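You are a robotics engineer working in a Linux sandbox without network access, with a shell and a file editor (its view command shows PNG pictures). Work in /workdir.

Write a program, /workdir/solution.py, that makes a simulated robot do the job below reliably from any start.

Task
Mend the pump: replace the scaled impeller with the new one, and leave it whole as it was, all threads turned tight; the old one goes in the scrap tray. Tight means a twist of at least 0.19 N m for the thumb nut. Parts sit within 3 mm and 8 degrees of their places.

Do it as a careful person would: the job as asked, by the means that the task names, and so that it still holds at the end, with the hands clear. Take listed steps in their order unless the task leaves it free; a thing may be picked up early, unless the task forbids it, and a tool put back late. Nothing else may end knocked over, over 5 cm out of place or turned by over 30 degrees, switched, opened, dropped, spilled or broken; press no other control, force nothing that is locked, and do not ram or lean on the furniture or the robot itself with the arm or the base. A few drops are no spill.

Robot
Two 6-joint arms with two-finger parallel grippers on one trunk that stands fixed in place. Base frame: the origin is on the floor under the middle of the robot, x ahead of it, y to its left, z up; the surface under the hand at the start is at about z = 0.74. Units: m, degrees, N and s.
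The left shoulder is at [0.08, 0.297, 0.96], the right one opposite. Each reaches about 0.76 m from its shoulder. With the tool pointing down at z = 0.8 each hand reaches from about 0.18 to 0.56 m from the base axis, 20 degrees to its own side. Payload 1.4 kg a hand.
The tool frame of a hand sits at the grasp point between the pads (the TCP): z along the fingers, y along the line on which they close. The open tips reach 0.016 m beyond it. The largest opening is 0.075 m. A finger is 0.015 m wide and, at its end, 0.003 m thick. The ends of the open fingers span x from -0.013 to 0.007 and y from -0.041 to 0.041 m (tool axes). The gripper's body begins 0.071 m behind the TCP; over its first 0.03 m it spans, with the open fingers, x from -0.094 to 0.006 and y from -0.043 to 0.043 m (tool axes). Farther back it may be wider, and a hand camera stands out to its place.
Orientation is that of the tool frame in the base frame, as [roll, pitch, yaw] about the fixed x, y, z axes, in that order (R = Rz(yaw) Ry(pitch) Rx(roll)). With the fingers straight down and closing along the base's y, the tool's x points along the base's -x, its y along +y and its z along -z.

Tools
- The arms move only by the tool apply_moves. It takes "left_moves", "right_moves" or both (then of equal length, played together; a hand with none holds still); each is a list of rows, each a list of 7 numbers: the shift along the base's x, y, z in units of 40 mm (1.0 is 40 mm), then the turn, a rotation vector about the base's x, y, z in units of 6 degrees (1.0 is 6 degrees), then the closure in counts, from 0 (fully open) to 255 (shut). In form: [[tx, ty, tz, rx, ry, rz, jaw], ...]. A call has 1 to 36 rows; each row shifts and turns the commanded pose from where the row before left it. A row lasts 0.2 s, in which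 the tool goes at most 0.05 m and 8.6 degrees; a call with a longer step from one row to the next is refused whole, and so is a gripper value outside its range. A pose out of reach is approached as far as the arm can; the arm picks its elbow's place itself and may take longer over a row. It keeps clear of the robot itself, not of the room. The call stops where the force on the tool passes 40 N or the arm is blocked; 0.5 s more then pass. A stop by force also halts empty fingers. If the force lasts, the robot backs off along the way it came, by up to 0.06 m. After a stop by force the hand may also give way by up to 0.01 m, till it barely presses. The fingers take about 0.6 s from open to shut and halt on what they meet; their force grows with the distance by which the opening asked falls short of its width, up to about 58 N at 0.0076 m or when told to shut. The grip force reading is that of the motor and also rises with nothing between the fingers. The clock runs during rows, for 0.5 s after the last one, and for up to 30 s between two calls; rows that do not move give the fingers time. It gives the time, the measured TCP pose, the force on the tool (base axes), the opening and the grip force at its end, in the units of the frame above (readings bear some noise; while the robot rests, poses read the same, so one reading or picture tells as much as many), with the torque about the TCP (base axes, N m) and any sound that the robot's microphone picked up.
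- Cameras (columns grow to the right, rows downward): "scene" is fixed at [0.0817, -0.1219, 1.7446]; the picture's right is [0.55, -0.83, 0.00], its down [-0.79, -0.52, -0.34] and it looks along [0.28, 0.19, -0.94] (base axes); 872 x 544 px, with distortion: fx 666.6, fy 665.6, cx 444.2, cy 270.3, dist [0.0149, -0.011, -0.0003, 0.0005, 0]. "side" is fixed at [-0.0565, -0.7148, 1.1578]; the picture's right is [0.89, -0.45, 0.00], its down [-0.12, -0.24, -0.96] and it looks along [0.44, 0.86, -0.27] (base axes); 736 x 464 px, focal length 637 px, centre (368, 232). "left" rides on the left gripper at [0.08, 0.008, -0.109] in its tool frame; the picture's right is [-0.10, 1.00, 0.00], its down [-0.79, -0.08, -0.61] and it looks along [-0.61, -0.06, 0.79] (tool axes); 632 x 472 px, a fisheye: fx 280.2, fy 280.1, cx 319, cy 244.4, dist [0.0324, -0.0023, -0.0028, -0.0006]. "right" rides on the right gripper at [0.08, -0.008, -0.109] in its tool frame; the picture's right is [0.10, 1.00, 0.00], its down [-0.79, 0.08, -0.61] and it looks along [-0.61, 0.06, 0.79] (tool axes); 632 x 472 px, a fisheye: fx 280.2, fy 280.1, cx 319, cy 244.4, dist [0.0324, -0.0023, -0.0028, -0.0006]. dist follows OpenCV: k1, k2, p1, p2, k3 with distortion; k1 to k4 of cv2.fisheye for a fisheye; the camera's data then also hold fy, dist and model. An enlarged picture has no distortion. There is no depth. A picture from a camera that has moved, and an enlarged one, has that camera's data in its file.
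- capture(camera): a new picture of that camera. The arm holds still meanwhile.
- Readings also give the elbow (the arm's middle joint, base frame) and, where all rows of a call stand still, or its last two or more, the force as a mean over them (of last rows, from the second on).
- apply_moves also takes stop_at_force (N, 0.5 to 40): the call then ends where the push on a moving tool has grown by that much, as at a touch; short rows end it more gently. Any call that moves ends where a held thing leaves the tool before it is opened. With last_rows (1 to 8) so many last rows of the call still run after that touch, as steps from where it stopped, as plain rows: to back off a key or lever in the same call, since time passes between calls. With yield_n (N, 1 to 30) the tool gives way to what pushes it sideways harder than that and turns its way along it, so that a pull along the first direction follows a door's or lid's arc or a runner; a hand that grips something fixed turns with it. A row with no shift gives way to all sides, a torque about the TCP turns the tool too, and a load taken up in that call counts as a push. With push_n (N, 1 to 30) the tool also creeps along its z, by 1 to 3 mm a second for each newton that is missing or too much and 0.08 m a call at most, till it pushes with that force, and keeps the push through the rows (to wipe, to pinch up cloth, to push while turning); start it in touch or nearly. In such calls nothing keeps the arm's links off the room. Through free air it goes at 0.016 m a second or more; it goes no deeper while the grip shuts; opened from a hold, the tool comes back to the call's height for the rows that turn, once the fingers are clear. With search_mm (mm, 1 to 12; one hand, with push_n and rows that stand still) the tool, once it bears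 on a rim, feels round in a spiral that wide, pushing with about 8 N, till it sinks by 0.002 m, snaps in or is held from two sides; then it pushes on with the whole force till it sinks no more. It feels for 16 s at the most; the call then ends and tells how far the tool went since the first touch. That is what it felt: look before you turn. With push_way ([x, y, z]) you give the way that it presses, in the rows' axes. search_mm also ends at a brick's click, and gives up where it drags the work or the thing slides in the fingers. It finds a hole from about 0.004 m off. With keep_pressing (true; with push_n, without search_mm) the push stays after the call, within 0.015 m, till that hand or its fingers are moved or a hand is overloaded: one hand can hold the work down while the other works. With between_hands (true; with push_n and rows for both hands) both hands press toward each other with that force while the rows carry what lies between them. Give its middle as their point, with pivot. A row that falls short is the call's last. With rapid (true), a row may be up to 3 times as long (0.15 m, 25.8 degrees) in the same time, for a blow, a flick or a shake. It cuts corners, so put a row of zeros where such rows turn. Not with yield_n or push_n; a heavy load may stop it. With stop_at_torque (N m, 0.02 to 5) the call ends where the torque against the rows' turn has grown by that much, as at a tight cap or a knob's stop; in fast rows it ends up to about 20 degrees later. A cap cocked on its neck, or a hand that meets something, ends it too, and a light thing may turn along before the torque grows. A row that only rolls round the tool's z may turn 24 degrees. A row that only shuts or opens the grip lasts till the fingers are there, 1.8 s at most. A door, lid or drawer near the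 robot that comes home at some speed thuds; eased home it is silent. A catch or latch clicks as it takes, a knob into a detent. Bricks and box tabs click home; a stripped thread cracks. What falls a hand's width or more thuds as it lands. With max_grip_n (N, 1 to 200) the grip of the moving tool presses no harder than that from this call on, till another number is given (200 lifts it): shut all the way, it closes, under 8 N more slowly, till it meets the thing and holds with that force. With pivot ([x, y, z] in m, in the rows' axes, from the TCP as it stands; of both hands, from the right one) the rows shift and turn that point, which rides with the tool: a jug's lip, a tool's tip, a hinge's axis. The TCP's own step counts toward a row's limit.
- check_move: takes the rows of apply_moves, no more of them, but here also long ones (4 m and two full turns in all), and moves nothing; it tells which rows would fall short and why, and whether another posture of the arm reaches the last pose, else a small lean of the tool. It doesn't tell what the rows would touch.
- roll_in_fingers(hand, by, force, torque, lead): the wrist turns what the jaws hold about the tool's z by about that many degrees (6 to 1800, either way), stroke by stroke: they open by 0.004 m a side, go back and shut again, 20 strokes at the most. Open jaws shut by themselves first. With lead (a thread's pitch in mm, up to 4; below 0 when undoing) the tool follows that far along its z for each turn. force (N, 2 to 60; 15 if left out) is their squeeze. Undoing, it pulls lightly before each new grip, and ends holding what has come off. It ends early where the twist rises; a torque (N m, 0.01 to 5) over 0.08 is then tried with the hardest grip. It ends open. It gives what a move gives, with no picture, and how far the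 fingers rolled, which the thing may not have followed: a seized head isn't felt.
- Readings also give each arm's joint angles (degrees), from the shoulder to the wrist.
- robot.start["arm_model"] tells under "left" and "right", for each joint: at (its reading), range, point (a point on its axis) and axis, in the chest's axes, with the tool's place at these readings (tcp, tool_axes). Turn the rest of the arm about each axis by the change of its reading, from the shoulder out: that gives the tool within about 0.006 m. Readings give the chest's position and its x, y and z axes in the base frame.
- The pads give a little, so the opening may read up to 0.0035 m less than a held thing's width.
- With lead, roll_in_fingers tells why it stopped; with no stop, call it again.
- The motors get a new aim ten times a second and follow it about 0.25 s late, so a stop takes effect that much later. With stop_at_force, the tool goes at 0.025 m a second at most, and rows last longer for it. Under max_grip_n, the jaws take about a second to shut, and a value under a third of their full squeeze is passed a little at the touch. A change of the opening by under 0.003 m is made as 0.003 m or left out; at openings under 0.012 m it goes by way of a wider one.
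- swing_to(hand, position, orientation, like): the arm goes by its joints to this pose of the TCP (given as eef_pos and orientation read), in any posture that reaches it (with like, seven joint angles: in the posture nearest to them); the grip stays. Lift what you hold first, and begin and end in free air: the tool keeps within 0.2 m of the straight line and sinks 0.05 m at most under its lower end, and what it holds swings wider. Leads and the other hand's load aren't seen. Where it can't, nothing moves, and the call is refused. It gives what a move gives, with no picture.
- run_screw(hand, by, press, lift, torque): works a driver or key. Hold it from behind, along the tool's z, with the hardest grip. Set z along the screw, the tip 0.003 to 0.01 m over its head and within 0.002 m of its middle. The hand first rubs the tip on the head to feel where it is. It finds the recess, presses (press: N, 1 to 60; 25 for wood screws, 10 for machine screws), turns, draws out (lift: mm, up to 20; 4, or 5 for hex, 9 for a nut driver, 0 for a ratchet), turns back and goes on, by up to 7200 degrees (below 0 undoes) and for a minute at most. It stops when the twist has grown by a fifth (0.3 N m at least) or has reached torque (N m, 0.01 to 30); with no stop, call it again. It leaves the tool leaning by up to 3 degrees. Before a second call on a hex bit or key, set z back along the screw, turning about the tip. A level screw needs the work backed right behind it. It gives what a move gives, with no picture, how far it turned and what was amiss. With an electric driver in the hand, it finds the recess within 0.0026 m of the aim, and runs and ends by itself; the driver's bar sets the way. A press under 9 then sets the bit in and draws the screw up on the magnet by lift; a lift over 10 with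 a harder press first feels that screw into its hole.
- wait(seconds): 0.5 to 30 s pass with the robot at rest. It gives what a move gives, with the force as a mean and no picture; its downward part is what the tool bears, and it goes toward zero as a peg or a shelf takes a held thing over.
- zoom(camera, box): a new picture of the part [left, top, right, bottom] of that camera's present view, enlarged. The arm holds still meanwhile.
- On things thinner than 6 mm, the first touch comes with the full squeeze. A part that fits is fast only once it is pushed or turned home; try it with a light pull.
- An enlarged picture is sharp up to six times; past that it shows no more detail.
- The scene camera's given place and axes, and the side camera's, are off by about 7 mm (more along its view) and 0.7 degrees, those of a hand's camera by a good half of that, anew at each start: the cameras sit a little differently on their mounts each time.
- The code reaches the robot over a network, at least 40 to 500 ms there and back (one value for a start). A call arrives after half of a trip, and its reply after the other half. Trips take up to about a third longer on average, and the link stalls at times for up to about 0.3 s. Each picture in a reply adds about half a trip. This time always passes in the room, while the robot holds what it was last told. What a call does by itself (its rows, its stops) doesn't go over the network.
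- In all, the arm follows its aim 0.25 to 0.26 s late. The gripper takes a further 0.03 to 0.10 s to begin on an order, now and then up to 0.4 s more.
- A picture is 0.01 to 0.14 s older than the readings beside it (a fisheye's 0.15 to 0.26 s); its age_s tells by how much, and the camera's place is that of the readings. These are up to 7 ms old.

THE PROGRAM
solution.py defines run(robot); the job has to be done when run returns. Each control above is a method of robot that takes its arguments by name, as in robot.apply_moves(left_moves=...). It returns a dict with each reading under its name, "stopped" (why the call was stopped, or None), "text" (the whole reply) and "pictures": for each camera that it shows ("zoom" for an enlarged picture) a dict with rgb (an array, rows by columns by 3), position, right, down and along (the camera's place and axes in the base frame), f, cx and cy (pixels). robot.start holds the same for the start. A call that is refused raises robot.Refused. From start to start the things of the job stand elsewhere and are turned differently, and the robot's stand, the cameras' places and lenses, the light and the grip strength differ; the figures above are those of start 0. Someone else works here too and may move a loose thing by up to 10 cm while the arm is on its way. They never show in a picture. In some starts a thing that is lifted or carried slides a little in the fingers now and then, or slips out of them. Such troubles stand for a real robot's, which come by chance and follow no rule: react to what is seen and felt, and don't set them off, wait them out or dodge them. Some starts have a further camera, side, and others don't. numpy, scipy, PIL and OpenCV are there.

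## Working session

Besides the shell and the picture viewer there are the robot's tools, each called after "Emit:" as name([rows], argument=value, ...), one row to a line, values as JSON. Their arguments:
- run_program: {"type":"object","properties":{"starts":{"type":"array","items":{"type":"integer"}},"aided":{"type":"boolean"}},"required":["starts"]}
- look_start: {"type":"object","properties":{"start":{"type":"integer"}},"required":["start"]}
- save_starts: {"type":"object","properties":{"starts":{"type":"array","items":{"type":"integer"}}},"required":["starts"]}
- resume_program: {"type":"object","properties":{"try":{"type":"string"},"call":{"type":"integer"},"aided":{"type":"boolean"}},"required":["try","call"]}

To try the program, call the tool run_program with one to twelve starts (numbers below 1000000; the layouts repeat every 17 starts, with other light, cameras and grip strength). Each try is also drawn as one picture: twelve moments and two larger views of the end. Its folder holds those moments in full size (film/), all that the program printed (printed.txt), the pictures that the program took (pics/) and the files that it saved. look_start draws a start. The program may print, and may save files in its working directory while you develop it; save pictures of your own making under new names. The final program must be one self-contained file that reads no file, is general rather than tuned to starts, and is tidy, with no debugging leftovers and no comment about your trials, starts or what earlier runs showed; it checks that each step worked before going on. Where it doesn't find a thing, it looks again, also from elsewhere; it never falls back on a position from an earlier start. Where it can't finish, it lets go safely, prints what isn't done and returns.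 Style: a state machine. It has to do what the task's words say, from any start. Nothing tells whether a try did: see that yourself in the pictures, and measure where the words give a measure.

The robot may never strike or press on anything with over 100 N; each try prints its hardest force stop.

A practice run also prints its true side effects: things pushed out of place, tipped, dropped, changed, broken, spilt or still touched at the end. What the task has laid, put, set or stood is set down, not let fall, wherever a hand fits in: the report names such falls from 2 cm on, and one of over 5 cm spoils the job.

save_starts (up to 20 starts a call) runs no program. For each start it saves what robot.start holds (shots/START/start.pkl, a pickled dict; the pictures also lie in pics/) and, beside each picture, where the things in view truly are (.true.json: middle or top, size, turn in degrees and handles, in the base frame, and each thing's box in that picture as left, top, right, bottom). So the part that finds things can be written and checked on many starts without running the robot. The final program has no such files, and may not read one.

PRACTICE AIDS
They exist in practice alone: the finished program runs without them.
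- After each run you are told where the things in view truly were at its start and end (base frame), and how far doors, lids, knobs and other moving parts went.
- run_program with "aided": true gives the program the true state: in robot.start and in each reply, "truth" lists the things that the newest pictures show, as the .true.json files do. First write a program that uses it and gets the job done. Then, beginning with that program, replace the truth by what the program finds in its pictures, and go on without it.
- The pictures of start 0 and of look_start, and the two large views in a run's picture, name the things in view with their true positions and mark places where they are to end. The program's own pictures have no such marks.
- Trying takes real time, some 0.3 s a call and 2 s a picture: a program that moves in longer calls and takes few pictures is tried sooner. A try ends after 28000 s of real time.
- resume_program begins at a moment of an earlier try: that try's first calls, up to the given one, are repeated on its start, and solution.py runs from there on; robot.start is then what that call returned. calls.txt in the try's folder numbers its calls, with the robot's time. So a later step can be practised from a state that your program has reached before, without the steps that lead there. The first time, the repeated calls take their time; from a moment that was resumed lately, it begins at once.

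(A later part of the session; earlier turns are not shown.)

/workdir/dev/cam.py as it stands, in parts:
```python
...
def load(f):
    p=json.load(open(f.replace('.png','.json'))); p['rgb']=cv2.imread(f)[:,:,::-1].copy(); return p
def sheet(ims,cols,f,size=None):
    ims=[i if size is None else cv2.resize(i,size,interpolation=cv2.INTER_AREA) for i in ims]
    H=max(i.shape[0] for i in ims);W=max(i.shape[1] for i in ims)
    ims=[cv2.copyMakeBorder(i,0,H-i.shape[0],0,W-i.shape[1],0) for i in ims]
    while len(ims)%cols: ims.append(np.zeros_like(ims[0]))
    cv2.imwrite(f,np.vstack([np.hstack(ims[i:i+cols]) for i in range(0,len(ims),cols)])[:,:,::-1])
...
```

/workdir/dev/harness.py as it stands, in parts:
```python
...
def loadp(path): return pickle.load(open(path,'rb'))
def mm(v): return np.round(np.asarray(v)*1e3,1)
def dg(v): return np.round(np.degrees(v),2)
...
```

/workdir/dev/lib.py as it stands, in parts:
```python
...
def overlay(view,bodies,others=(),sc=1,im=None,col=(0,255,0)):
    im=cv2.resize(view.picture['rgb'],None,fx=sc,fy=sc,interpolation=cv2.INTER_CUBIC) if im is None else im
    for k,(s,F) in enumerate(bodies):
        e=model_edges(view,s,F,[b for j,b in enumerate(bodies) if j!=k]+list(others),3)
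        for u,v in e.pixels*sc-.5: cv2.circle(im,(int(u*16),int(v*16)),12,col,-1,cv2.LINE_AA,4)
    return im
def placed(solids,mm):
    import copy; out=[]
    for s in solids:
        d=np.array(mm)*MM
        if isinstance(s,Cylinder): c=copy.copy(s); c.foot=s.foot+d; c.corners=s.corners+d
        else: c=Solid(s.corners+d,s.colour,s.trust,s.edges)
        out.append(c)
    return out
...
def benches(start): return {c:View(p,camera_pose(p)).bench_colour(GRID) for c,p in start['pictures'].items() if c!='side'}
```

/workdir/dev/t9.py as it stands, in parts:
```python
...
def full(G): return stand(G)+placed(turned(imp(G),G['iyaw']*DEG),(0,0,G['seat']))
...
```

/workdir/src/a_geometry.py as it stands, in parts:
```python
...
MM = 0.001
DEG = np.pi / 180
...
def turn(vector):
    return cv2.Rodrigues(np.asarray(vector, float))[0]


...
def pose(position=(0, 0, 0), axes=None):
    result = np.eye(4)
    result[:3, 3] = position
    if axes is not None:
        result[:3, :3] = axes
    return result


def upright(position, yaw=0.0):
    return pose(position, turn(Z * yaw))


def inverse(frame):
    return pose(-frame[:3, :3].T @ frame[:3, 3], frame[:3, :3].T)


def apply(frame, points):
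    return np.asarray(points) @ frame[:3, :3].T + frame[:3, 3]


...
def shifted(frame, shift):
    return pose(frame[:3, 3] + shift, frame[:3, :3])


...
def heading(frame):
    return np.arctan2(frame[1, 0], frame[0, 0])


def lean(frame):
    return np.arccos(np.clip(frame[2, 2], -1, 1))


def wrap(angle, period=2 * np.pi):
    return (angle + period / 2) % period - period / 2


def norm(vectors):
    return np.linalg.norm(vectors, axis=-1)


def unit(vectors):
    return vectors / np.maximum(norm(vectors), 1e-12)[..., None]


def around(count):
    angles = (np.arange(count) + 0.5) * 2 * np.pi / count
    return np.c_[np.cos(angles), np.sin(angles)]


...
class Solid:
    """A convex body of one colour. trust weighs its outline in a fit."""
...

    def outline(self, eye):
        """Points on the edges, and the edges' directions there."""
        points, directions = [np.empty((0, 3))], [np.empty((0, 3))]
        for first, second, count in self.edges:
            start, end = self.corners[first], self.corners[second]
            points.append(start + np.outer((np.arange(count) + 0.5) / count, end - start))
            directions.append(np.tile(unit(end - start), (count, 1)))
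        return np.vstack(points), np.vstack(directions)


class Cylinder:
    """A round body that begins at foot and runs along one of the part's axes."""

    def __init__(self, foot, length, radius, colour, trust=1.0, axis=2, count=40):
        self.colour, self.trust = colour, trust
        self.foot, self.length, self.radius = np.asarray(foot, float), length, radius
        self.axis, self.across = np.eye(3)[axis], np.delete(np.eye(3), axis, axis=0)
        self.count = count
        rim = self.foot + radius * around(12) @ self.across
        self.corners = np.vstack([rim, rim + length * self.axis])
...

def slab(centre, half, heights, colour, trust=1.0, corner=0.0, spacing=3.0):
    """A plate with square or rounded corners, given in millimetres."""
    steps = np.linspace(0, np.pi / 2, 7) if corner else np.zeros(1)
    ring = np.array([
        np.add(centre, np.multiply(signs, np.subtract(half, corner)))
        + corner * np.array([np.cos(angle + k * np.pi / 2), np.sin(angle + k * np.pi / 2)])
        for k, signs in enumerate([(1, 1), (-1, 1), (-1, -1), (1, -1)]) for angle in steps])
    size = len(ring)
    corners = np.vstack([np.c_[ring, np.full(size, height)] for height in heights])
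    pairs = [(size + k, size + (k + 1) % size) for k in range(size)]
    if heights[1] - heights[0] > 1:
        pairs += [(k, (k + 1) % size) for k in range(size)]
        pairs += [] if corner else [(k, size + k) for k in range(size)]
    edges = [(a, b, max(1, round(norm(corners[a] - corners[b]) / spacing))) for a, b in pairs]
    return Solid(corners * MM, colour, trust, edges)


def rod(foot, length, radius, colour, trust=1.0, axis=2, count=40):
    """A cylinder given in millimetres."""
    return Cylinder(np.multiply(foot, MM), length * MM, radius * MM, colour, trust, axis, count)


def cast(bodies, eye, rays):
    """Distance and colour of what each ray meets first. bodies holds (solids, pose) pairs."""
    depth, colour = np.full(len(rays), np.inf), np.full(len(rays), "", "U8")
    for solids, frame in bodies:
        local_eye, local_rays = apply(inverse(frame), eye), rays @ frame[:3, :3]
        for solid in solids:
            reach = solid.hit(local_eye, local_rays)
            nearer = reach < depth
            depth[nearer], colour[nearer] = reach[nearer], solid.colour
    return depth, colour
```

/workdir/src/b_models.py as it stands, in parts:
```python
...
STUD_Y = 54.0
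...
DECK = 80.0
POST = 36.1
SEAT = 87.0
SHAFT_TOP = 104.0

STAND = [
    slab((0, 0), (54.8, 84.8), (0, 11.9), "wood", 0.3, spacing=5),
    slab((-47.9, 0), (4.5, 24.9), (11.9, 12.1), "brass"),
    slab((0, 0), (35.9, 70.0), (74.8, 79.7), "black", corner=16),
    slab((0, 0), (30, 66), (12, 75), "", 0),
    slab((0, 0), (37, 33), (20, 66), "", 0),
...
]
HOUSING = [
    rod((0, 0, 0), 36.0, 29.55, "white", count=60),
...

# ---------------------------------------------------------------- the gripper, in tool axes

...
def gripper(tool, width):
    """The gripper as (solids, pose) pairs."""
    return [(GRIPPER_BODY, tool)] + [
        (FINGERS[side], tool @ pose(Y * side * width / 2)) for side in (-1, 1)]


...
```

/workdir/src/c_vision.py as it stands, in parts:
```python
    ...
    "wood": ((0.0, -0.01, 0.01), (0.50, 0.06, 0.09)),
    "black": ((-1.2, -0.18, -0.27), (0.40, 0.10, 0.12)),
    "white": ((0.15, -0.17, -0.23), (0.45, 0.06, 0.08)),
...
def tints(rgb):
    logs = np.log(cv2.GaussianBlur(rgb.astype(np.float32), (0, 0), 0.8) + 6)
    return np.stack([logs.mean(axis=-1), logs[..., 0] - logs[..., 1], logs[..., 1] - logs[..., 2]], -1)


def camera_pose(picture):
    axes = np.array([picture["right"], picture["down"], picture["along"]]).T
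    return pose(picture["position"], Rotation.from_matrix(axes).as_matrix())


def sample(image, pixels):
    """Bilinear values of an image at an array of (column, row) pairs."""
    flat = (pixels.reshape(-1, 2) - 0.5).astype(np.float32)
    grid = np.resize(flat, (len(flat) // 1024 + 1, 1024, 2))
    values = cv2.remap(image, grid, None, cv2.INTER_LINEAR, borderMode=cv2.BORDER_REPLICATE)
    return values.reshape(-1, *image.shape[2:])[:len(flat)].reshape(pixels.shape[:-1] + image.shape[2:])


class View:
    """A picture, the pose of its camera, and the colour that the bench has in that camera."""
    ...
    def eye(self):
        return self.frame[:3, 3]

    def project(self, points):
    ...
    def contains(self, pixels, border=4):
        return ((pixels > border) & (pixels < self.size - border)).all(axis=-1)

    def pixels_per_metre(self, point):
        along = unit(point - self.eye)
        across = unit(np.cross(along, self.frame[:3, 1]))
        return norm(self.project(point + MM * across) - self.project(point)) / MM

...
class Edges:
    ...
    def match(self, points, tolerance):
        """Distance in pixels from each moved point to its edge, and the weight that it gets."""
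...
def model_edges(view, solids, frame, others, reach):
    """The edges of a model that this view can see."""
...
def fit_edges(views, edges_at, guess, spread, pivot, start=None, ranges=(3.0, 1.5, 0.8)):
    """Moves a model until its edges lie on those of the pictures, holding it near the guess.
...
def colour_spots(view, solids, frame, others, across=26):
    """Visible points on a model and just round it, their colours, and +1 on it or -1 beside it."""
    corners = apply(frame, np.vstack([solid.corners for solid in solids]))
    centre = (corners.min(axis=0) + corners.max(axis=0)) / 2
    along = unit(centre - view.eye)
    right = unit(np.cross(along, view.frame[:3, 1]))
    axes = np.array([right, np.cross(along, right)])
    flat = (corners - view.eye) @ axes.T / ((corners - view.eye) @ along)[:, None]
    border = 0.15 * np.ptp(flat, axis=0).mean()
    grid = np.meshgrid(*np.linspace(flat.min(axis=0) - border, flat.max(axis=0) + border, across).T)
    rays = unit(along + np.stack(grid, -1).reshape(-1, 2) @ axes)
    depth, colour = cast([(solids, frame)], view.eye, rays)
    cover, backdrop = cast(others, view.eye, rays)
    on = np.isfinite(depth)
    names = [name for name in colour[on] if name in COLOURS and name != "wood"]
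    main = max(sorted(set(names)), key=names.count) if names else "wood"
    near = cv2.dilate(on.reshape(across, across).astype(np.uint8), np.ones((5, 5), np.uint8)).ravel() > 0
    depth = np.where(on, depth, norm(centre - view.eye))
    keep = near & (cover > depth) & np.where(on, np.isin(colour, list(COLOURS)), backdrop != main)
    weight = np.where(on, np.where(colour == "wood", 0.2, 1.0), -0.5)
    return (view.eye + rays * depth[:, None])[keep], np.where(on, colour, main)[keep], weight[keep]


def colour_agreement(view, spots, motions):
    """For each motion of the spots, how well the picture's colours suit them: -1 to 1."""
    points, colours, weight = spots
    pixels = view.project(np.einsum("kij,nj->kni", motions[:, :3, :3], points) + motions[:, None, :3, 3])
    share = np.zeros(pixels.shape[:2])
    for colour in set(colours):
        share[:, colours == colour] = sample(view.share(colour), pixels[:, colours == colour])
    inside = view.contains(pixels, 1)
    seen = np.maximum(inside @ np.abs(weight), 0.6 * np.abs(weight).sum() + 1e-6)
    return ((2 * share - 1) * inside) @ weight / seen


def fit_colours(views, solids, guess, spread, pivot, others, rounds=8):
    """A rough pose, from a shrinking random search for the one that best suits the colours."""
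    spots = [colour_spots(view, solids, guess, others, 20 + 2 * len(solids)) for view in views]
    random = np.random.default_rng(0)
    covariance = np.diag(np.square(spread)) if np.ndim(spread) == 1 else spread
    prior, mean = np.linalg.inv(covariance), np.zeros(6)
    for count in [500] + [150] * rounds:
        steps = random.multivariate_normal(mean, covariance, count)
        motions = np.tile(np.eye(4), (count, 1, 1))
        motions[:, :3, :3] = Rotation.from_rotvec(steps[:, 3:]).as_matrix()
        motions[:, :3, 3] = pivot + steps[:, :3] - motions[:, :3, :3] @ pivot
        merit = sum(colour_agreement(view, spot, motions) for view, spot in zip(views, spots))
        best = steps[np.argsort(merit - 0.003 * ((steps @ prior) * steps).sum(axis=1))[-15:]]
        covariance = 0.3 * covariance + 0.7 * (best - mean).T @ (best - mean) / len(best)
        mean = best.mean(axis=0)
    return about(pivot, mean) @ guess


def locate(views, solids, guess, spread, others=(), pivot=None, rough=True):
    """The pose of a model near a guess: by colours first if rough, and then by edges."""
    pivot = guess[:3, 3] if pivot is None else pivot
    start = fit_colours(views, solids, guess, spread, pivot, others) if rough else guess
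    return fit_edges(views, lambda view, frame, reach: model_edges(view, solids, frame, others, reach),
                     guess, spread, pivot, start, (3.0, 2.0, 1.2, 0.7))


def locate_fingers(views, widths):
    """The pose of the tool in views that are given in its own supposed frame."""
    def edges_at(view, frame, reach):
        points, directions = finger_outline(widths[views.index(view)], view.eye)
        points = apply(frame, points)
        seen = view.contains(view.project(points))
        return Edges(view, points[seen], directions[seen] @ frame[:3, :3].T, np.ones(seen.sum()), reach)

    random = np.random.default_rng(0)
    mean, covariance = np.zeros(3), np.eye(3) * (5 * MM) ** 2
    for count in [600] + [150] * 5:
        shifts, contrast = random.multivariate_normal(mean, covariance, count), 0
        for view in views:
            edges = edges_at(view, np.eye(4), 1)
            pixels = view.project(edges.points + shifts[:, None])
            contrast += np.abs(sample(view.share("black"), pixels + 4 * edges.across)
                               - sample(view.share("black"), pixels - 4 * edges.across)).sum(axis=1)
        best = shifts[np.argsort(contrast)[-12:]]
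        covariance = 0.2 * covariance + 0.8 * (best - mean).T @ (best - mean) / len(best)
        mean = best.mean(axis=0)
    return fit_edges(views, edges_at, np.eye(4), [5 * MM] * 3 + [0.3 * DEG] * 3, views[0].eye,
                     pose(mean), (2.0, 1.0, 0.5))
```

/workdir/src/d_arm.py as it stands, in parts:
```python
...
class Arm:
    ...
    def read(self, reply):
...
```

View /tmp/s.png

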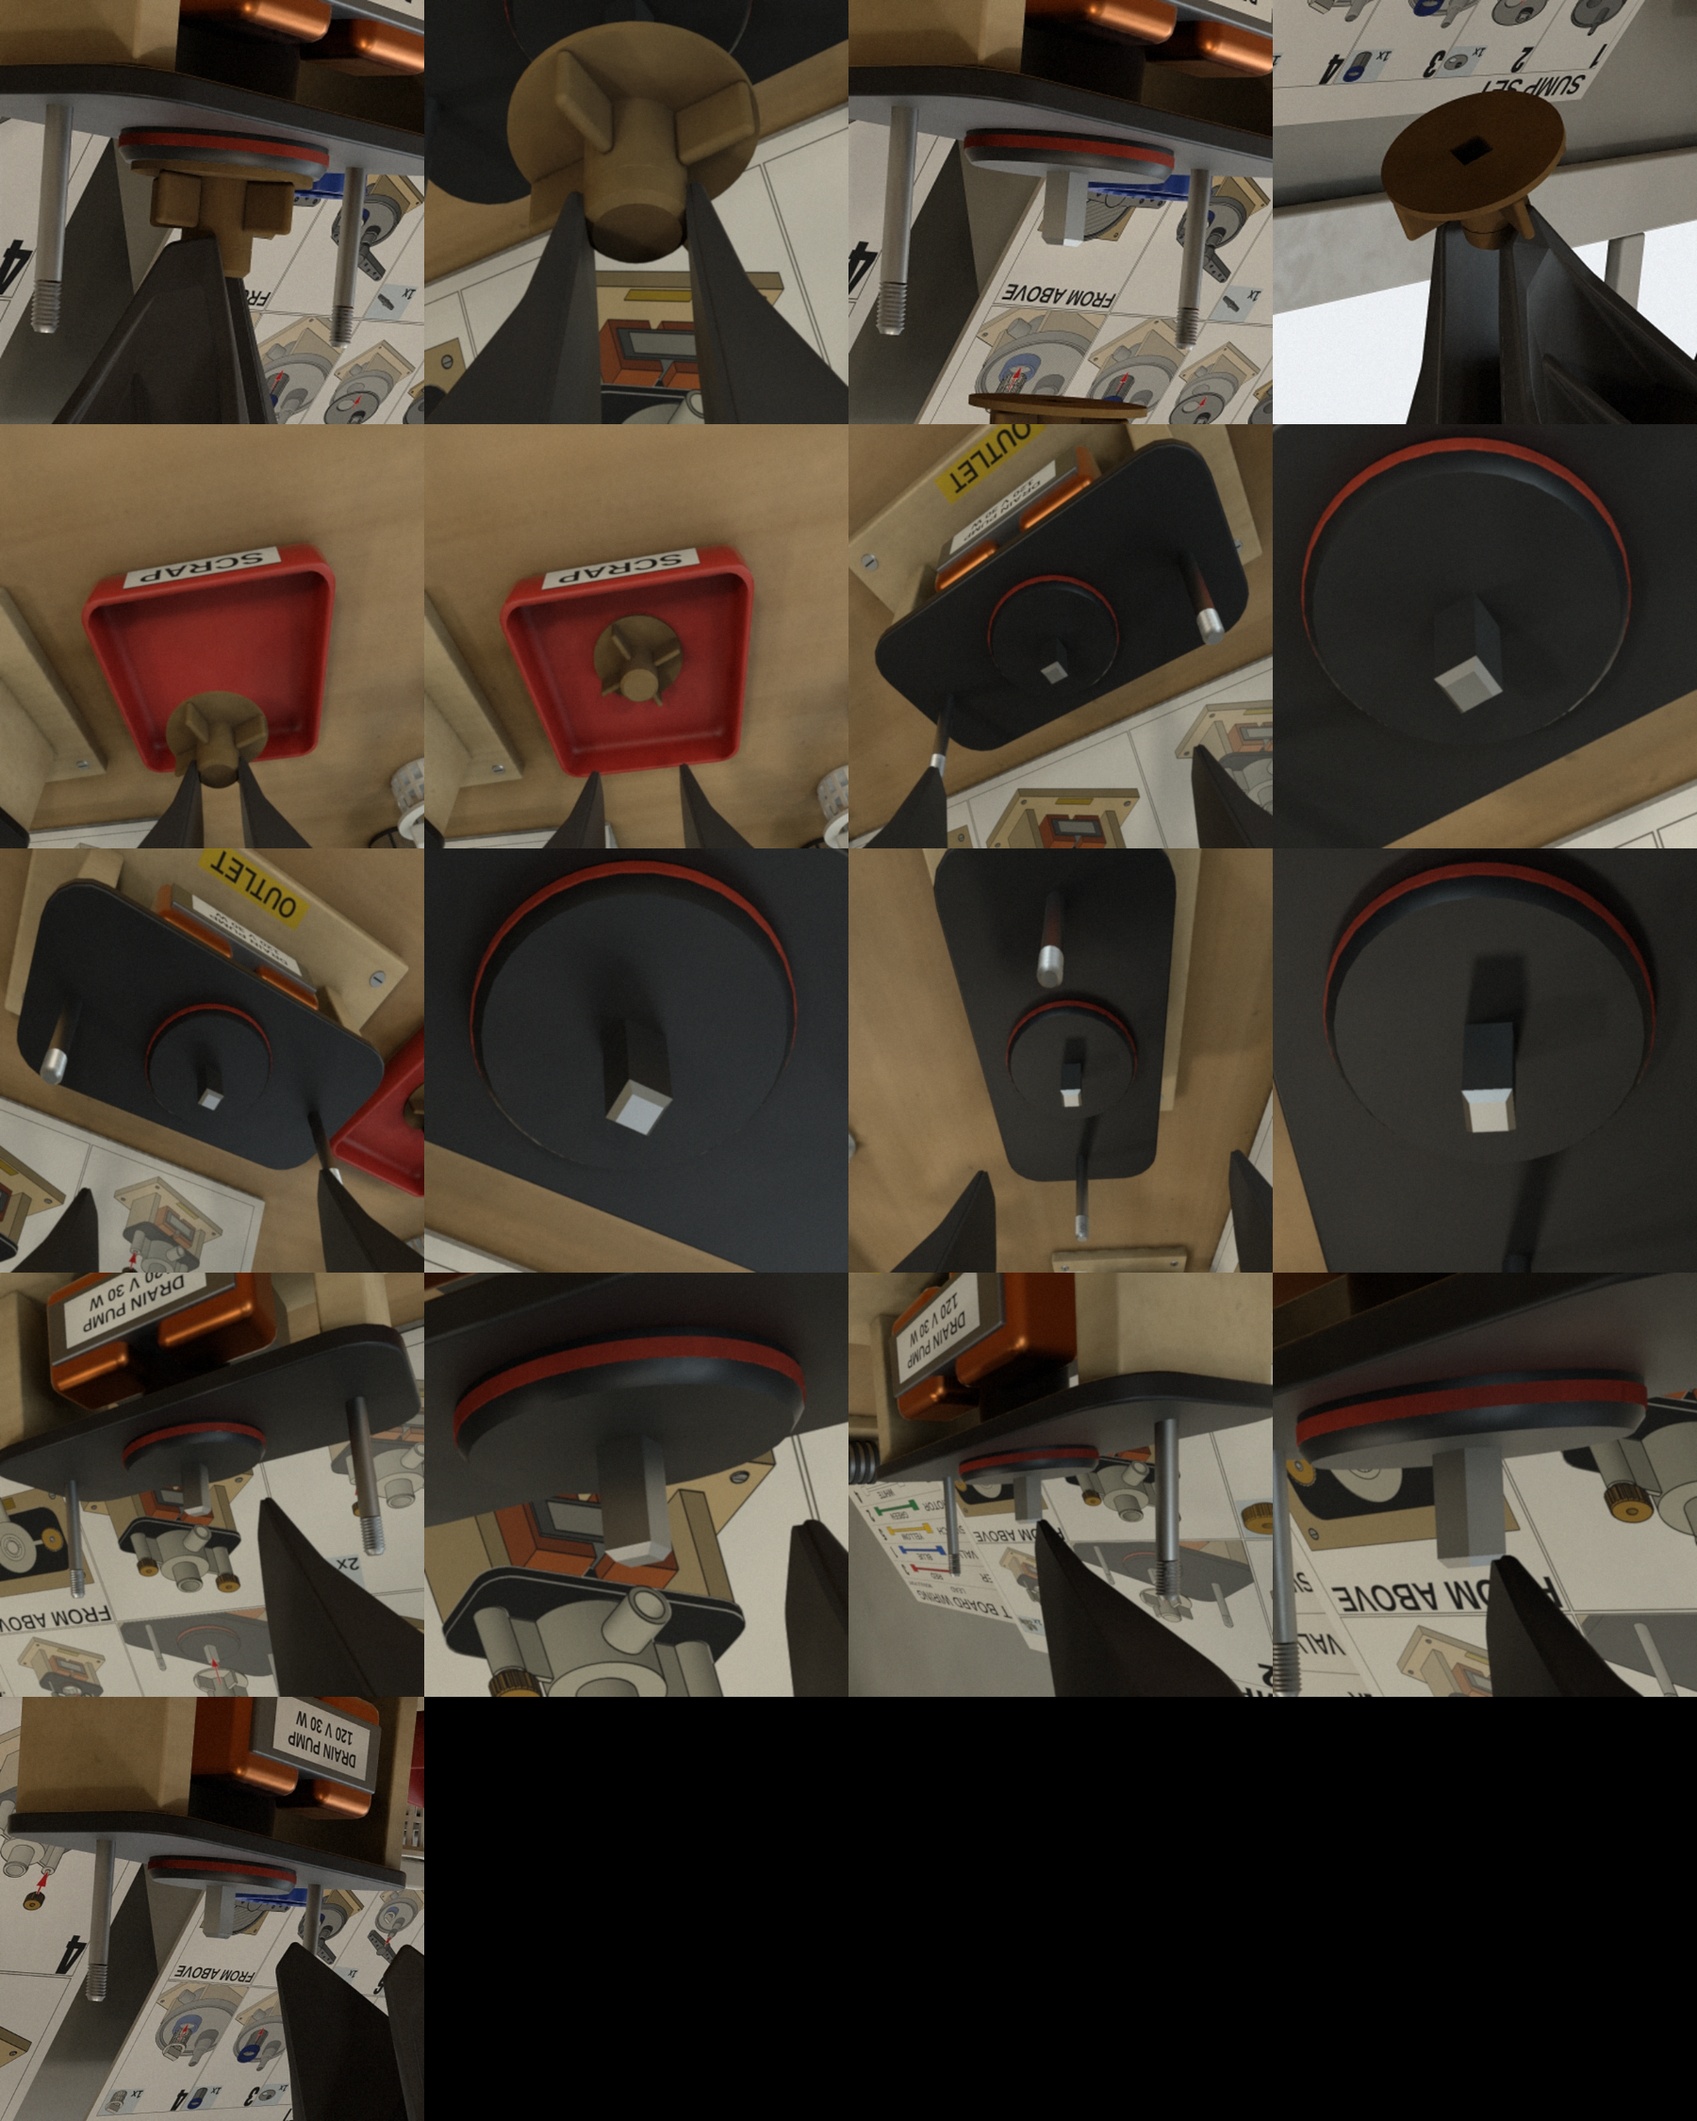

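```bash
cd /workdir; python - <<'EOF'
import re
p='src/a_geometry.py'; s=open(p).read()
s=s.replace('''class Cylinder:
    """A round''','''class Rim(Solid):
    """An outline that hides nothing."""

    def hit(self, eye, rays):
        return np.full(len(rays), np.inf)


class Cylinder:
    """A round''')
s=s.replace("corner=0.0, spacing=3.0):","corner=0.0, spacing=3.0, kind=Solid):").replace("return Solid(corners * MM, colour, trust, edges)","return kind(corners * MM, colour, trust, edges)")
open(p,'w').write(s)
EOF
cat > dev/t12.py <<'EOF'
from harness import *
V=loadp('/workdir/runs/013_start0/views.pkl'); D={x[0]:x for x in V}
def tray(half=50.,corner=9.,height=24.8,wall=2.6,low=0):
    m=half-wall/2; 
    return [slab((0,0),(half-low,half-low),(0,4),"red",.5,corner=corner,spacing=4),slab((0,0),(half,half),(height-.1,height),"red",corner=corner,spacing=4,kind=Rim),slab((0,0),(half-wall,half-wall),(height-.1,height),"red",.5,corner=corner-wall,spacing=4,kind=Rim)]+[
        slab(c,s,(0,height),"red",0) for c,s in (((m,0),(wall/2,half-3)),((-m,0),(wall/2,half-3)),((0,m),(half-3,wall/2)),((0,-m),(half-3,wall/2)))]
ims=[]
sp=np.r_[4*MM,4*MM,.5*MM,.3*DEG,.3*DEG,3*DEG]
for kw in [{},dict(half=49),dict(half=51),dict(corner=7),dict(corner=11),dict(height=23),dict(height=26.5),dict(low=1.5),dict(wall=2),dict(wall=3.4)]:
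    r=[]
    for n in('t0','t1'):
        _,v,T,w=D[n][:4]; f=locate([v],tray(**kw),upright([0,.168,0],-2*DEG),sp,gripper(T,w),rough=False); r+=[round(f.score,2),mm(f.frame[:3,3]),dg(heading(f.frame))]
        if not kw: ims.append(overlay(v,[(tray(),f.frame)],gripper(T,w)))
    print(kw,r)
sheet(ims,2,'/tmp/s.png')
for n in ('t1','t0','i1'):
    _,v,T,w=D[n][:4]; t=tints(v.picture['rgb'])-v.bench
    box={'t1':(290,350,275,360),'t0':(410,470,270,370),'i1':(70,220,200,400)}[n]; x=t[box[0]:box[1],box[2]:box[3]].reshape(-1,3); print(n,np.percentile(x,[10,50,90],axis=0))
    if n!='i1': x=t[20:150,100:600].reshape(-1,3); print('wood',np.percentile(x,[10,50,90],axis=0))
EOF
cd dev; python t12.py
```

```text
{} [np.float64(0.4), array([  0.2, 167.9,  -0. ]), np.float64(-1.72), np.float64(0.86), array([ -0.2, 167.8,   0.3]), np.float64(-2.1)]
{'half': 49} [np.float64(0.66), array([ -0.6, 169.5,  -0.7]), np.float64(-1.75), np.float64(0.74), array([  0.9, 169. ,  -0.2]), np.float64(-2.13)]
{'half': 51} [np.float64(0.44), array([  0.1, 168.9,  -0.1]), np.float64(-1.83), np.float64(0.53), array([ -1. , 168.7,   0. ]), np.float64(-2.01)]
{'corner': 7} [np.float64(0.39), array([  0.1, 167.9,   0. ]), np.float64(-1.77), np.float64(0.7), array([ -0.2, 167.8,   0.3]), np.float64(-2.09)]
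{'corner': 11} [np.float64(0.43), array([  0.2, 168. ,  -0. ]), np.float64(-1.96), np.float64(0.85), array([ -0.2, 167.8,   0.4]), np.float64(-2.1)]
{'height': 23} [np.float64(0.45), array([ -0.3, 168.5,  -0.1]), np.float64(-1.76), np.float64(0.64), array([  1.1, 168.2,   0.5]), np.float64(-2.25)]
{'height': 26.5} [np.float64(0.4), array([  0.1, 167.5,   0. ]), np.float64(-1.95), np.float64(0.83), array([ -0.4, 167.9,  -1.2]), np.float64(-2.09)]
{'low': 1.5} [np.float64(0.41), array([ -1. , 168. ,  -0.1]), np.float64(-1.63), np.float64(0.91), array([ -0.2, 167.8,   0.3]), np.float64(-2.1)]
{'wall': 2} [np.float64(0.38), array([  0.2, 167.8,  -0. ]), np.float64(-1.71), np.float64(0.82), array([ -0.1, 167.8,   0.3]), np.float64(-2.11)]
{'wall': 3.4} [np.float64(0.42), array([  0.1, 167.8,   0.1]), np.float64(-1.7), np.float64(0.79), array([ -0.1, 167.8,   0.3]), np.float64(-2.11)]
t1 [[-0.77  0.02 -0.01]
 [-0.55  0.05  0.06]
 [-0.3   0.11  0.12]]
wood [[ 0.15 -0.02 -0.05]
 [ 0.24  0.   -0.02]
 [ 0.31  0.01  0.01]]
t0 [[-0.69  0.    0.04]
 [-0.44  0.03  0.08]
 [-0.26  0.1   0.16]]
wood [[ 0.13 -0.02 -0.05]
 [ 0.21  0.   -0.02]
 [ 0.29  0.01  0.01]]
i1 [[-0.75 -0.01  0.02]
 [-0.45  0.02  0.06]
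 [-0.26  0.06  0.11]]
```

View /tmp/s.png

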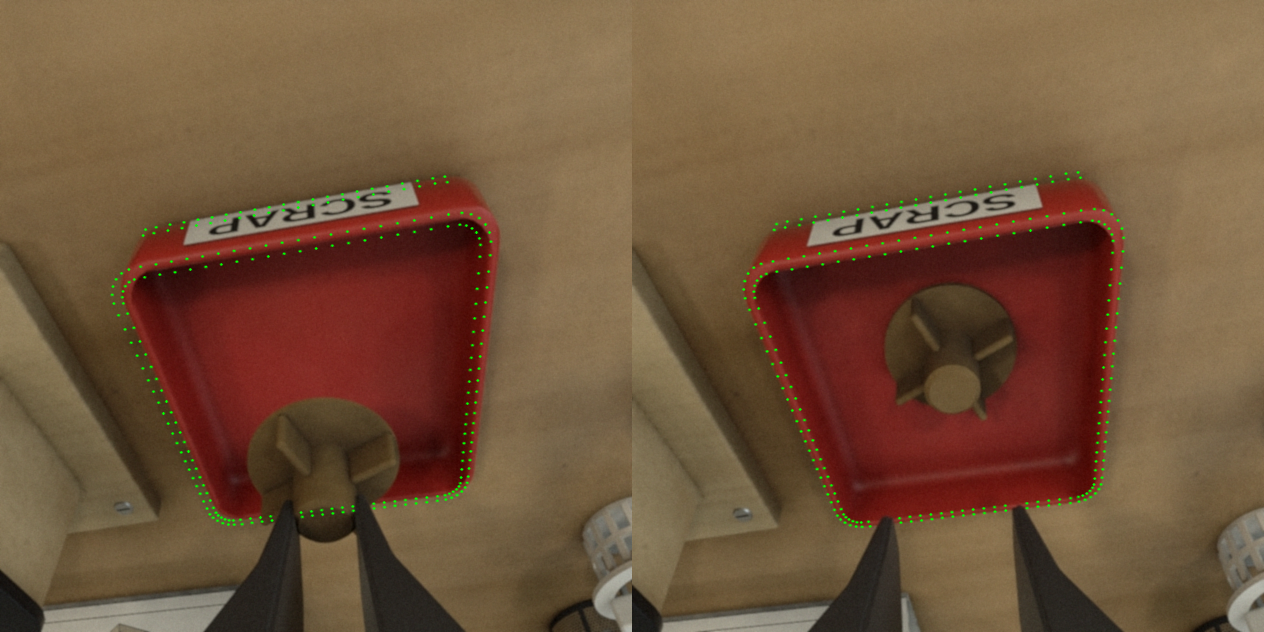

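```bash
cd /workdir; python - <<'EOF'
p='src/a_geometry.py'; s=open(p).read()
s=s.replace('''    def outline(self, eye):
        """Points on the edges, and''','''    def gap(self, points):
        """About how far each point lies outside the body."""
        return (points @ self.planes[:, :3].T + self.planes[:, 3]).max(axis=-1)

    def outline(self, eye):
        """Points on the edges, and''')
s=s.replace('''        return np.full(len(rays), np.inf)


class Cylinder''','''        return np.full(len(rays), np.inf)

    def gap(self, points):
        return np.full(len(points), np.inf)


class Cylinder''')
s=s.replace('''    def outline(self, eye):
        spokes =''','''    def gap(self, points):
        level = (points - self.foot) @ self.axis
        return np.maximum(norm((points - self.foot) @ self.across.T) - self.radius,
                          np.maximum(-level, level - self.length))

    def outline(self, eye):
        spokes =''')
s=s.replace('''    return depth, colour
''','''    return depth, colour


def gaps(bodies, points):
    """How far each point lies from the nearest of the bodies."""
    nearest = np.full(len(points), np.inf)
    for solids, frame in bodies:
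        local = apply(inverse(frame), points)
        for solid in solids:
            nearest = np.minimum(nearest, solid.gap(local))
    return nearest
''')
s=s.replace('''def around(count):''','''def grid(centre, half, step):
    """Points on a level square grid, as rows of x, y and z."""
    x, y = (np.arange(-(h // step), h // step + 0.5) * step for h in np.broadcast_to(half, 2))
    return np.add(centre, np.stack(np.meshgrid(x, y, [0.0], indexing="ij"), -1).reshape(-1, 3))


def around(count):''')
open(p,'w').write(s)

p='src/b_models.py'; s=open(p).read()
a=s.index('HOUSING = ['); b=s.index('# ---------------------------------------------------------------- the gripper')
s=s[:a]+'''TRAY = [
    slab((0, 0), (48.5, 48.5), (0, TRAY_FLOOR), "red", 0.5, corner=9, spacing=4),
    slab((0, 0), (50, 50), (24.7, 24.8), "red", corner=10, spacing=4, kind=Rim),
    slab((0, 0), (47.4, 47.4), (24.7, 24.8), "red", 0.5, corner=7.4, spacing=4, kind=Rim),
    *[slab((48.5 * side, 0), (1.2, 47), (0, 24.7), "red", 0) for side in (-1, 1)],
    *[slab((0, 48.5 * side), (47, 1.2), (0, 24.7), "red", 0) for side in (-1, 1)],
]


def housing(z=0.0):
    return [
        rod((0, 0, z), 36.0, 29.55, "white", count=60),
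        rod((0, 0, z + 36.0), 26.0, 15.0, "white"),
        rod((0, 0, z + 62.0), 0.1, 11.35, ""),
        rod((-57, 0, z + 20.0), 37, 10.55, "white", axis=0),
        rod((-57.1, 0, z + 20.0), 0.1, 7.3, "", axis=0, count=20),
        slab((0, 0), (1.9, 50), (z, z + 33.5), "white", 0.3),
        *[rod((0, STUD_Y * side, z), POST, 9.0, "white") for side in (-1, 1)],
        *[rod((0, STUD_Y * side, z + POST), 0.1, 3.42, "", 2.0, count=16) for side in (-1, 1)],
    ]


def nut(y=0.0, z=0.0):
    return [
        rod((0, y, z), 5.2, 7, "brass", 0.5),
        rod((0, y, z + 5.2), 9.55, 12.95, "brass", count=48),
        rod((0, y, z + 14.75), 0.55, 12.05, "brass", 0.5),
        rod((0, y, z + 15.3), 0.1, 3.35, "", 2.0, count=16),
    ]


def impeller(colour):
    return [
        rod((0, 0, 0), 1.9, 21.55, colour, count=60),
        rod((0, 0, 1.9), 20.8, 8.53, colour),
        rod((0, 0, 24.1), 0.1, 7.1, colour, 0.5),
        slab((0, 0), (21.2, 1.1), (1.9, 13.2), colour, spacing=1.5),
        slab((0, 0), (1.1, 21.2), (1.9, 13.2), colour, spacing=1.5),
    ]


COVERED_STAND = STAND + housing(DECK)
WHOLE_PUMP = COVERED_STAND + nut(STUD_Y, DECK + POST) + nut(-STUD_Y, DECK + POST)


'''+s[b:]
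s=s.replace("SHAFT_TOP = 104.0\n","SHAFT_TOP = 104.0\nTRAY_FLOOR = 4.0\n").replace(''']
TRAY = [''',''']
TRAY = [''')
open(p,'w').write(s)

p='src/c_vision.py'; s=open(p).read()
s=s.replace('''    "black": (''','''    "brown": ((-0.55, 0.05, 0.08), (0.30, 0.06, 0.09)),
    "black": (''')
s=s.replace('''    flat = (pixels.reshape(-1, 2) - 0.5).astype(np.float32)
    grid = np.resize(flat, (len(flat) // 1024 + 1, 1024, 2))
    values = cv2.remap(image, grid, None,''','''    flat = (pixels.reshape(-1, 2) - 0.5).astype(np.float32)
    lookup = np.resize(flat, (len(flat) // 1024 + 1, 1024, 2))
    values = cv2.remap(image, lookup, None,''')
s=s.replace('''    grid = np.meshgrid(*np.linspace(flat''','''    mesh = np.meshgrid(*np.linspace(flat''').replace("np.stack(grid, -1)","np.stack(mesh, -1)")
s=s.replace('''def colour_agreement(view, spots, motions):
    """For each motion of the spots, how well the picture's colours suit them: -1 to 1."""
    points, colours, weight = spots
    pixels = view.project(np.einsum("kij,nj->kni", motions[:, :3, :3], points) + motions[:, None, :3, 3])
''','''def colour_agreement(view, points, colours, weight):
    """For each row of moved spots, how well the picture's colours suit them: -1 to 1."""
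    pixels = view.project(points)
''')
s=s.replace('''        motions = np.tile(np.eye(4), (count, 1, 1))
        motions[:, :3, :3] = Rotation.from_rotvec(steps[:, 3:]).as_matrix()
        motions[:, :3, 3] = pivot + steps[:, :3] - motions[:, :3, :3] @ pivot
        merit = sum(colour_agreement(view, spot, motions) for view, spot in zip(views, spots))
''','''        turned = (points - pivot) @ Rotation.from_rotvec(steps[:, 3:]).as_matrix().transpose(0, 2, 1)
        merit = colour_agreement(view, turned + pivot + steps[:, None, :3], colours, weight)
''')
s=s.replace('''def fit_colours(views, solids, guess, spread, pivot, others, rounds=8):''','''def fit_colours(view, solids, guess, spread, pivot, others, rounds=8):''')
s=s.replace('''    spots = [colour_spots(view, solids, guess, others, 20 + 2 * len(solids)) for view in views]
''','''    points, colours, weight = colour_spots(view, solids, guess, others, 20 + len(solids))
''')
a=s.index('def locate(views'); b=s.index('def locate_fingers')
s=s[:a]+'''def locate(view, solids, guess, spread, others=(), pivot=None, rough=False):
    """The pose of a model near a guess, by its edges. If rough, its colours give a second start."""
    pivot = guess[:3, 3] if pivot is None else pivot
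    starts = [guess] + ([fit_colours(view, solids, guess, spread, pivot, others)] if rough else [])
    fits = [fit_edges([view], lambda _, frame, reach: model_edges(view, solids, frame, others, reach),
                      guess, spread, pivot, start, (3.0, 2.0, 1.2, 0.7)) for start in starts]
    return max(fits, key=lambda fit: fit.score)


'''+s[b:]
open(p,'w').write(s)
EOF
mv src/d_arm.py src/e_arm.py
cat > src/d_finding.py <<'EOF'

# ---------------------------------------------------------------- finding things

def resting_poses(solids, balance, period):
    """The ways in which a part can lie on a level surface, the upright one first."""
    corners = np.vstack([solid.corners for solid in solids])
    planes = ConvexHull(corners).equations
    poses, downs = [np.eye(4)], [-Z]
    for plane in planes[np.argsort(-(planes[:, :3] @ balance + planes[:, 3]))]:
        down = plane[:3]
        foot = balance - down * (down @ balance + plane[3])
        bearing = wrap(np.arctan2(down[1], down[0]), max(period, 1e-6))
        alike = np.r_[np.hypot(*down[:2]) * np.array([np.cos(bearing), np.sin(bearing)]), down[2]]
        if (planes[:, :3] @ foot + planes[:, 3]).max() < 0.05 * MM and norm(alike - downs).min() > 0.3:
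            axis = np.cross(down, -Z)
            axes = turn(np.arccos(-down[2]) * (unit(axis) if norm(axis) > 1e-6 else X))
            poses.append(pose(-axes @ foot, axes))
            downs.append(alike)
    return poses


def edge_maps(view, tolerance):
    """For eight directions, how clearly an edge runs across it within so many pixels of each pixel."""
    dx, dy = (cv2.Sobel(view.smooth, cv2.CV_32F, k, 1 - k) / 8 for k in (1, 0))
    disc = cv2.getStructuringElement(cv2.MORPH_ELLIPSE, (2 * int(tolerance) + 1,) * 2)
    slopes = [norm(dx * np.float32(np.cos(angle)) + dy * np.float32(np.sin(angle)))
              for angle in np.arange(8) * np.pi / 8]
    maps = [cv2.dilate(np.clip((slopes[k] - 2 * slopes[k - 4] - 1) / 4, 0, 1), disc) for k in range(8)]
    return [cv2.GaussianBlur(maps[k] - 0.5 * maps[k - 4], (0, 0), 0.5 + tolerance / 2) for k in range(8)]


def edge_agreement(view, maps, edges, shifts):
    """For each shift of a model's edges, how well the picture's edges suit them."""
    chosen = slice(None, None, len(edges.points) // 100 + 1)
    points, across, trust = edges.points[chosen], edges.across[chosen], edges.trust[chosen]
    directions = np.round(np.arctan2(across[:, 1], across[:, 0]) / (np.pi / 8)).astype(int) % 8
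    total = np.zeros(len(shifts))
    for k in set(directions):
        pixels = view.project(points[directions == k] + shifts[:, None])
        total += (sample(maps[k], pixels) * view.contains(pixels)) @ trust[directions == k]
    return total / max(trust.sum(), 1e-6)


def search(view, solids, poses, places, step, others=(), count=1):
    """Tries a model in each pose on each place. Gives the best guesses, the very best first.

    With a count over one, each pose gives that many guesses, on places well apart.
    """
    places = places[view.contains(view.project(places))]
    if not len(places):
        return []
    centre = np.median(places, axis=0)
    maps = edge_maps(view, 0.6 * step * view.pixels_per_metre(centre))
    found = []
    for rest in poses:
        frame, shifts = shifted(rest, centre), places - centre
        points, colours, weight = colour_spots(view, solids, frame, others, 12 + len(solids) // 3)
        edges = model_edges(view, solids, frame, others, 1)
        merit = np.concatenate([
            colour_agreement(view, points + part[:, None], colours, weight) + edge_agreement(view, maps, edges, part)
            for part in np.array_split(shifts, len(shifts) // 2000 + 1)])
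        for _ in range(count):
            best = merit.argmax()
            found.append((merit[best], shifted(frame, shifts[best])))
            merit[norm(shifts - shifts[best]) < 25 * MM] = -np.inf
    return [frame for merit, frame in sorted(found, key=lambda guess: -guess[0]) if np.isfinite(merit)]


def apart(frames, distance):
    """The frames without those that lie near an earlier one."""
    kept = []
    for frame in frames:
        if all(norm(frame[:3, 3] - other[:3, 3]) > distance for other in kept):
            kept.append(frame)
    return kept


def turns_of(rest, period, step):
    return [upright((0, 0, 0), yaw) @ rest
            for yaw in np.linspace(0, period, max(1, round(period / step)), endpoint=False)]


def best_turn(view, solids, frame, others, period):
    """The frame, turned about its own axis to where its edges suit the picture best."""
    def support(candidate):
        edges = model_edges(view, solids, candidate, others, 5)
        weight = edges.match(edges.points, 0.6 * MM * view.pixels_per_metre(frame[:3, 3]))[1]
        return weight @ edges.trust / max(edges.trust.sum(), 1e-6)

    yaws = np.arange(-period / 2, period / 2, 5 * DEG)
    return max((frame @ upright((0, 0, 0), yaw) for yaw in yaws), key=support)
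EOF
python - <<'EOF'
p='/workdir/dev/lib.py'; s=open(p).read()
a=s.index('def placed'); b=s.index('GRID=')
s=s[:a]+s[b:]
open(p,'w').write(s)
EOF
cat > dev/t13.py <<'EOF'
from harness import *
import json
for n,s,c,p in (('nut',nut(),(0,0,9.3),0),('imp',impeller('white'),(0,0,8),90*DEG),('hous',housing(),(-2,0,25),360*DEG)):
    print(n,[(round(np.degrees(lean(F))),round(np.degrees(np.arctan2(-F[2,1],-F[2,0]))),round(apply(F,np.array(c)*MM)[2]*1e3,1)) for F in resting_poses(s,np.array(c)*MM,p)])
for s in range(17):
    S=loadp(f'/workdir/shots/{s}/start.pkl'); p=S['pictures']['scene']; v=View(p,camera_pose(p),benches(S)['scene'])
    d=json.load(open(glob.glob(f'/workdir/shots/{s}/**/*scene*.true.json',recursive=True)[0])); T={t['name']:t for t in d['things']} if 'things' in d else {t['name']:t for t in d}
    t0=time.time(); g=search(v,WHOLE_PUMP,turns_of(np.eye(4),360*DEG,20*DEG),grid((.42,0,.74),(.2,.35),.012),.012); t1=time.time()
    f=locate(v,WHOLE_PUMP,g[0],np.r_[.008,.008,.006,.7*DEG,.7*DEG,8*DEG],rough=True); t2=time.time()
    v.frame=inverse(f.frame)@v.frame; c=np.array(T['scaled impeller']['centre']) if 'scaled impeller' in T else np.r_[T['pump housing']['centre']]+(.014,0,0); c[2]=.74
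    out=[]
    for name,so,per,st,step in (('scrap tray',TRAY,90*DEG,15*DEG,.01),('new impeller',impeller('white'),90*DEG,45*DEG,.005)):
        gs=apart(search(v,so,turns_of(np.eye(4),per,st),grid((-.03,0,0),(.22,.38),step),step,count=4),.025)
        if name in T: e=[norm(G[:2,3]+c[:2]-T[name]['centre'][:2]) for G in gs]; out+=[name[:3],int(np.argmin(e)),round(min(e)*1e3)]
    print(s,mm(f.frame[:3,3]-c),dg(heading(f.frame)),round(f.score,2),out,round(t1-t0,1),round(t2-t1,1),round(time.time()-t2,1))
EOF
cd dev; python t13.py
```

```text
nut [(0, -180, np.float64(9.3)), (180, -90, np.float64(6.1)), (42, 30, np.float64(11.4)), (90, 120, np.float64(12.5))]
imp [(0, -180, np.float64(8.0)), (127, 45, np.float64(15.7)), (180, -90, np.float64(16.2)), (143, 90, np.float64(17.0)), (90, -90, np.float64(21.2))]
hous [(0, -180, np.float64(25.0)), (90, 0, np.float64(30.5)), (90, 22, np.float64(31.2)), (90, -22, np.float64(31.2)), (118, 0, np.float64(32.1)), (119, -22, np.float64(32.6)), (119, 22, np.float64(32.6)), (136, 143, np.float64(35.7)), (136, -143, np.float64(35.7)), (180, -90, np.float64(37.1)), (143, -180, np.float64(37.1)), (152, 90, np.float64(39.5)), (152, -90, np.float64(39.5)), (90, 135, np.float64(46.0)), (90, -135, np.float64(46.0)), (70, -140, np.float64(48.3)), (70, 140, np.float64(48.3)), (90, -180, np.float64(55.1)), (90, 90, np.float64(62.7)), (90, -90, np.float64(62.7))]
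0 [  4.3 -10.3  11.5] 0.33 0.94 ['scr', 0, 2, 'new', 0, 2] 2.4 0.4 1.1
1 [-1.8  3.   2. ] -0.5 0.95 ['scr', 0, 3, 'new', 0, 2] 2.2 0.8 1.2
2 [11.3 -5.9  1.3] -0.44 0.97 ['scr', 0, 10, 'new', 0, 5] 2.2 0.8 1.0
3 [1.9 0.  5.1] -0.1 0.96 ['scr', 0, 2, 'new', 0, 1] 1.9 0.8 1.0
4 [-9.4 -9.7 -7.3] -180.0 0.89 ['scr', 1, 308, 'new', 3, 201] 2.1 0.5 1.1
5 [-5.   1.5 -3.7] 0.04 0.95 ['scr', 0, 2, 'new', 0, 1] 2.2 0.4 1.0
6 [ 4.4  2.5 -1.8] -0.45 0.92 ['scr', 0, 2, 'new', 0, 2] 1.9 0.5 1.0
7 [-13.7  -6.7   7.5] -1.0 0.97 ['scr', 0, 2, 'new', 0, 1] 2.9 0.6 1.1
8 [ 7.8 -1.4 13. ] 0.28 0.91 ['scr', 0, 2, 'new', 0, 1] 2.0 0.4 1.1
9 [20.  14.2 -1.1] 0.59 0.94 ['scr', 0, 2, 'new', 0, 2] 2.5 0.4 1.0
10 [ 7.4 -6.5 10.7] 0.22 0.94 ['scr', 0, 2, 'new', 0, 1] 2.2 0.7 1.1
11 [  0.4 -13.3  -1.9] 0.33 0.94 ['scr', 0, 13, 'new', 0, 2] 2.5 0.6 1.0
12 [-0.6 -9.4  1.3] -179.9 0.83 ['scr', 2, 286, 'new', 5, 103] 2.3 0.4 1.0
13 [ 2.9 -6.7  3.9] 0.21 0.93 ['scr', 0, 2, 'new', 0, 2] 2.4 0.9 1.5
14 [-3.8 -7.4 -4.8] 0.79 0.91 ['scr', 0, 2, 'new', 0, 2] 3.0 0.4 1.2
15 [ 0.5 -6.1  2.9] 0.14 0.95 ['scr', 0, 2, 'new', 0, 2] 2.0 0.4 1.1
16 [ 4.2  2.4 -6.7] -0.4 0.96 ['scr', 0, 2, 'new', 0, 1] 2.0 0.4 1.1
```

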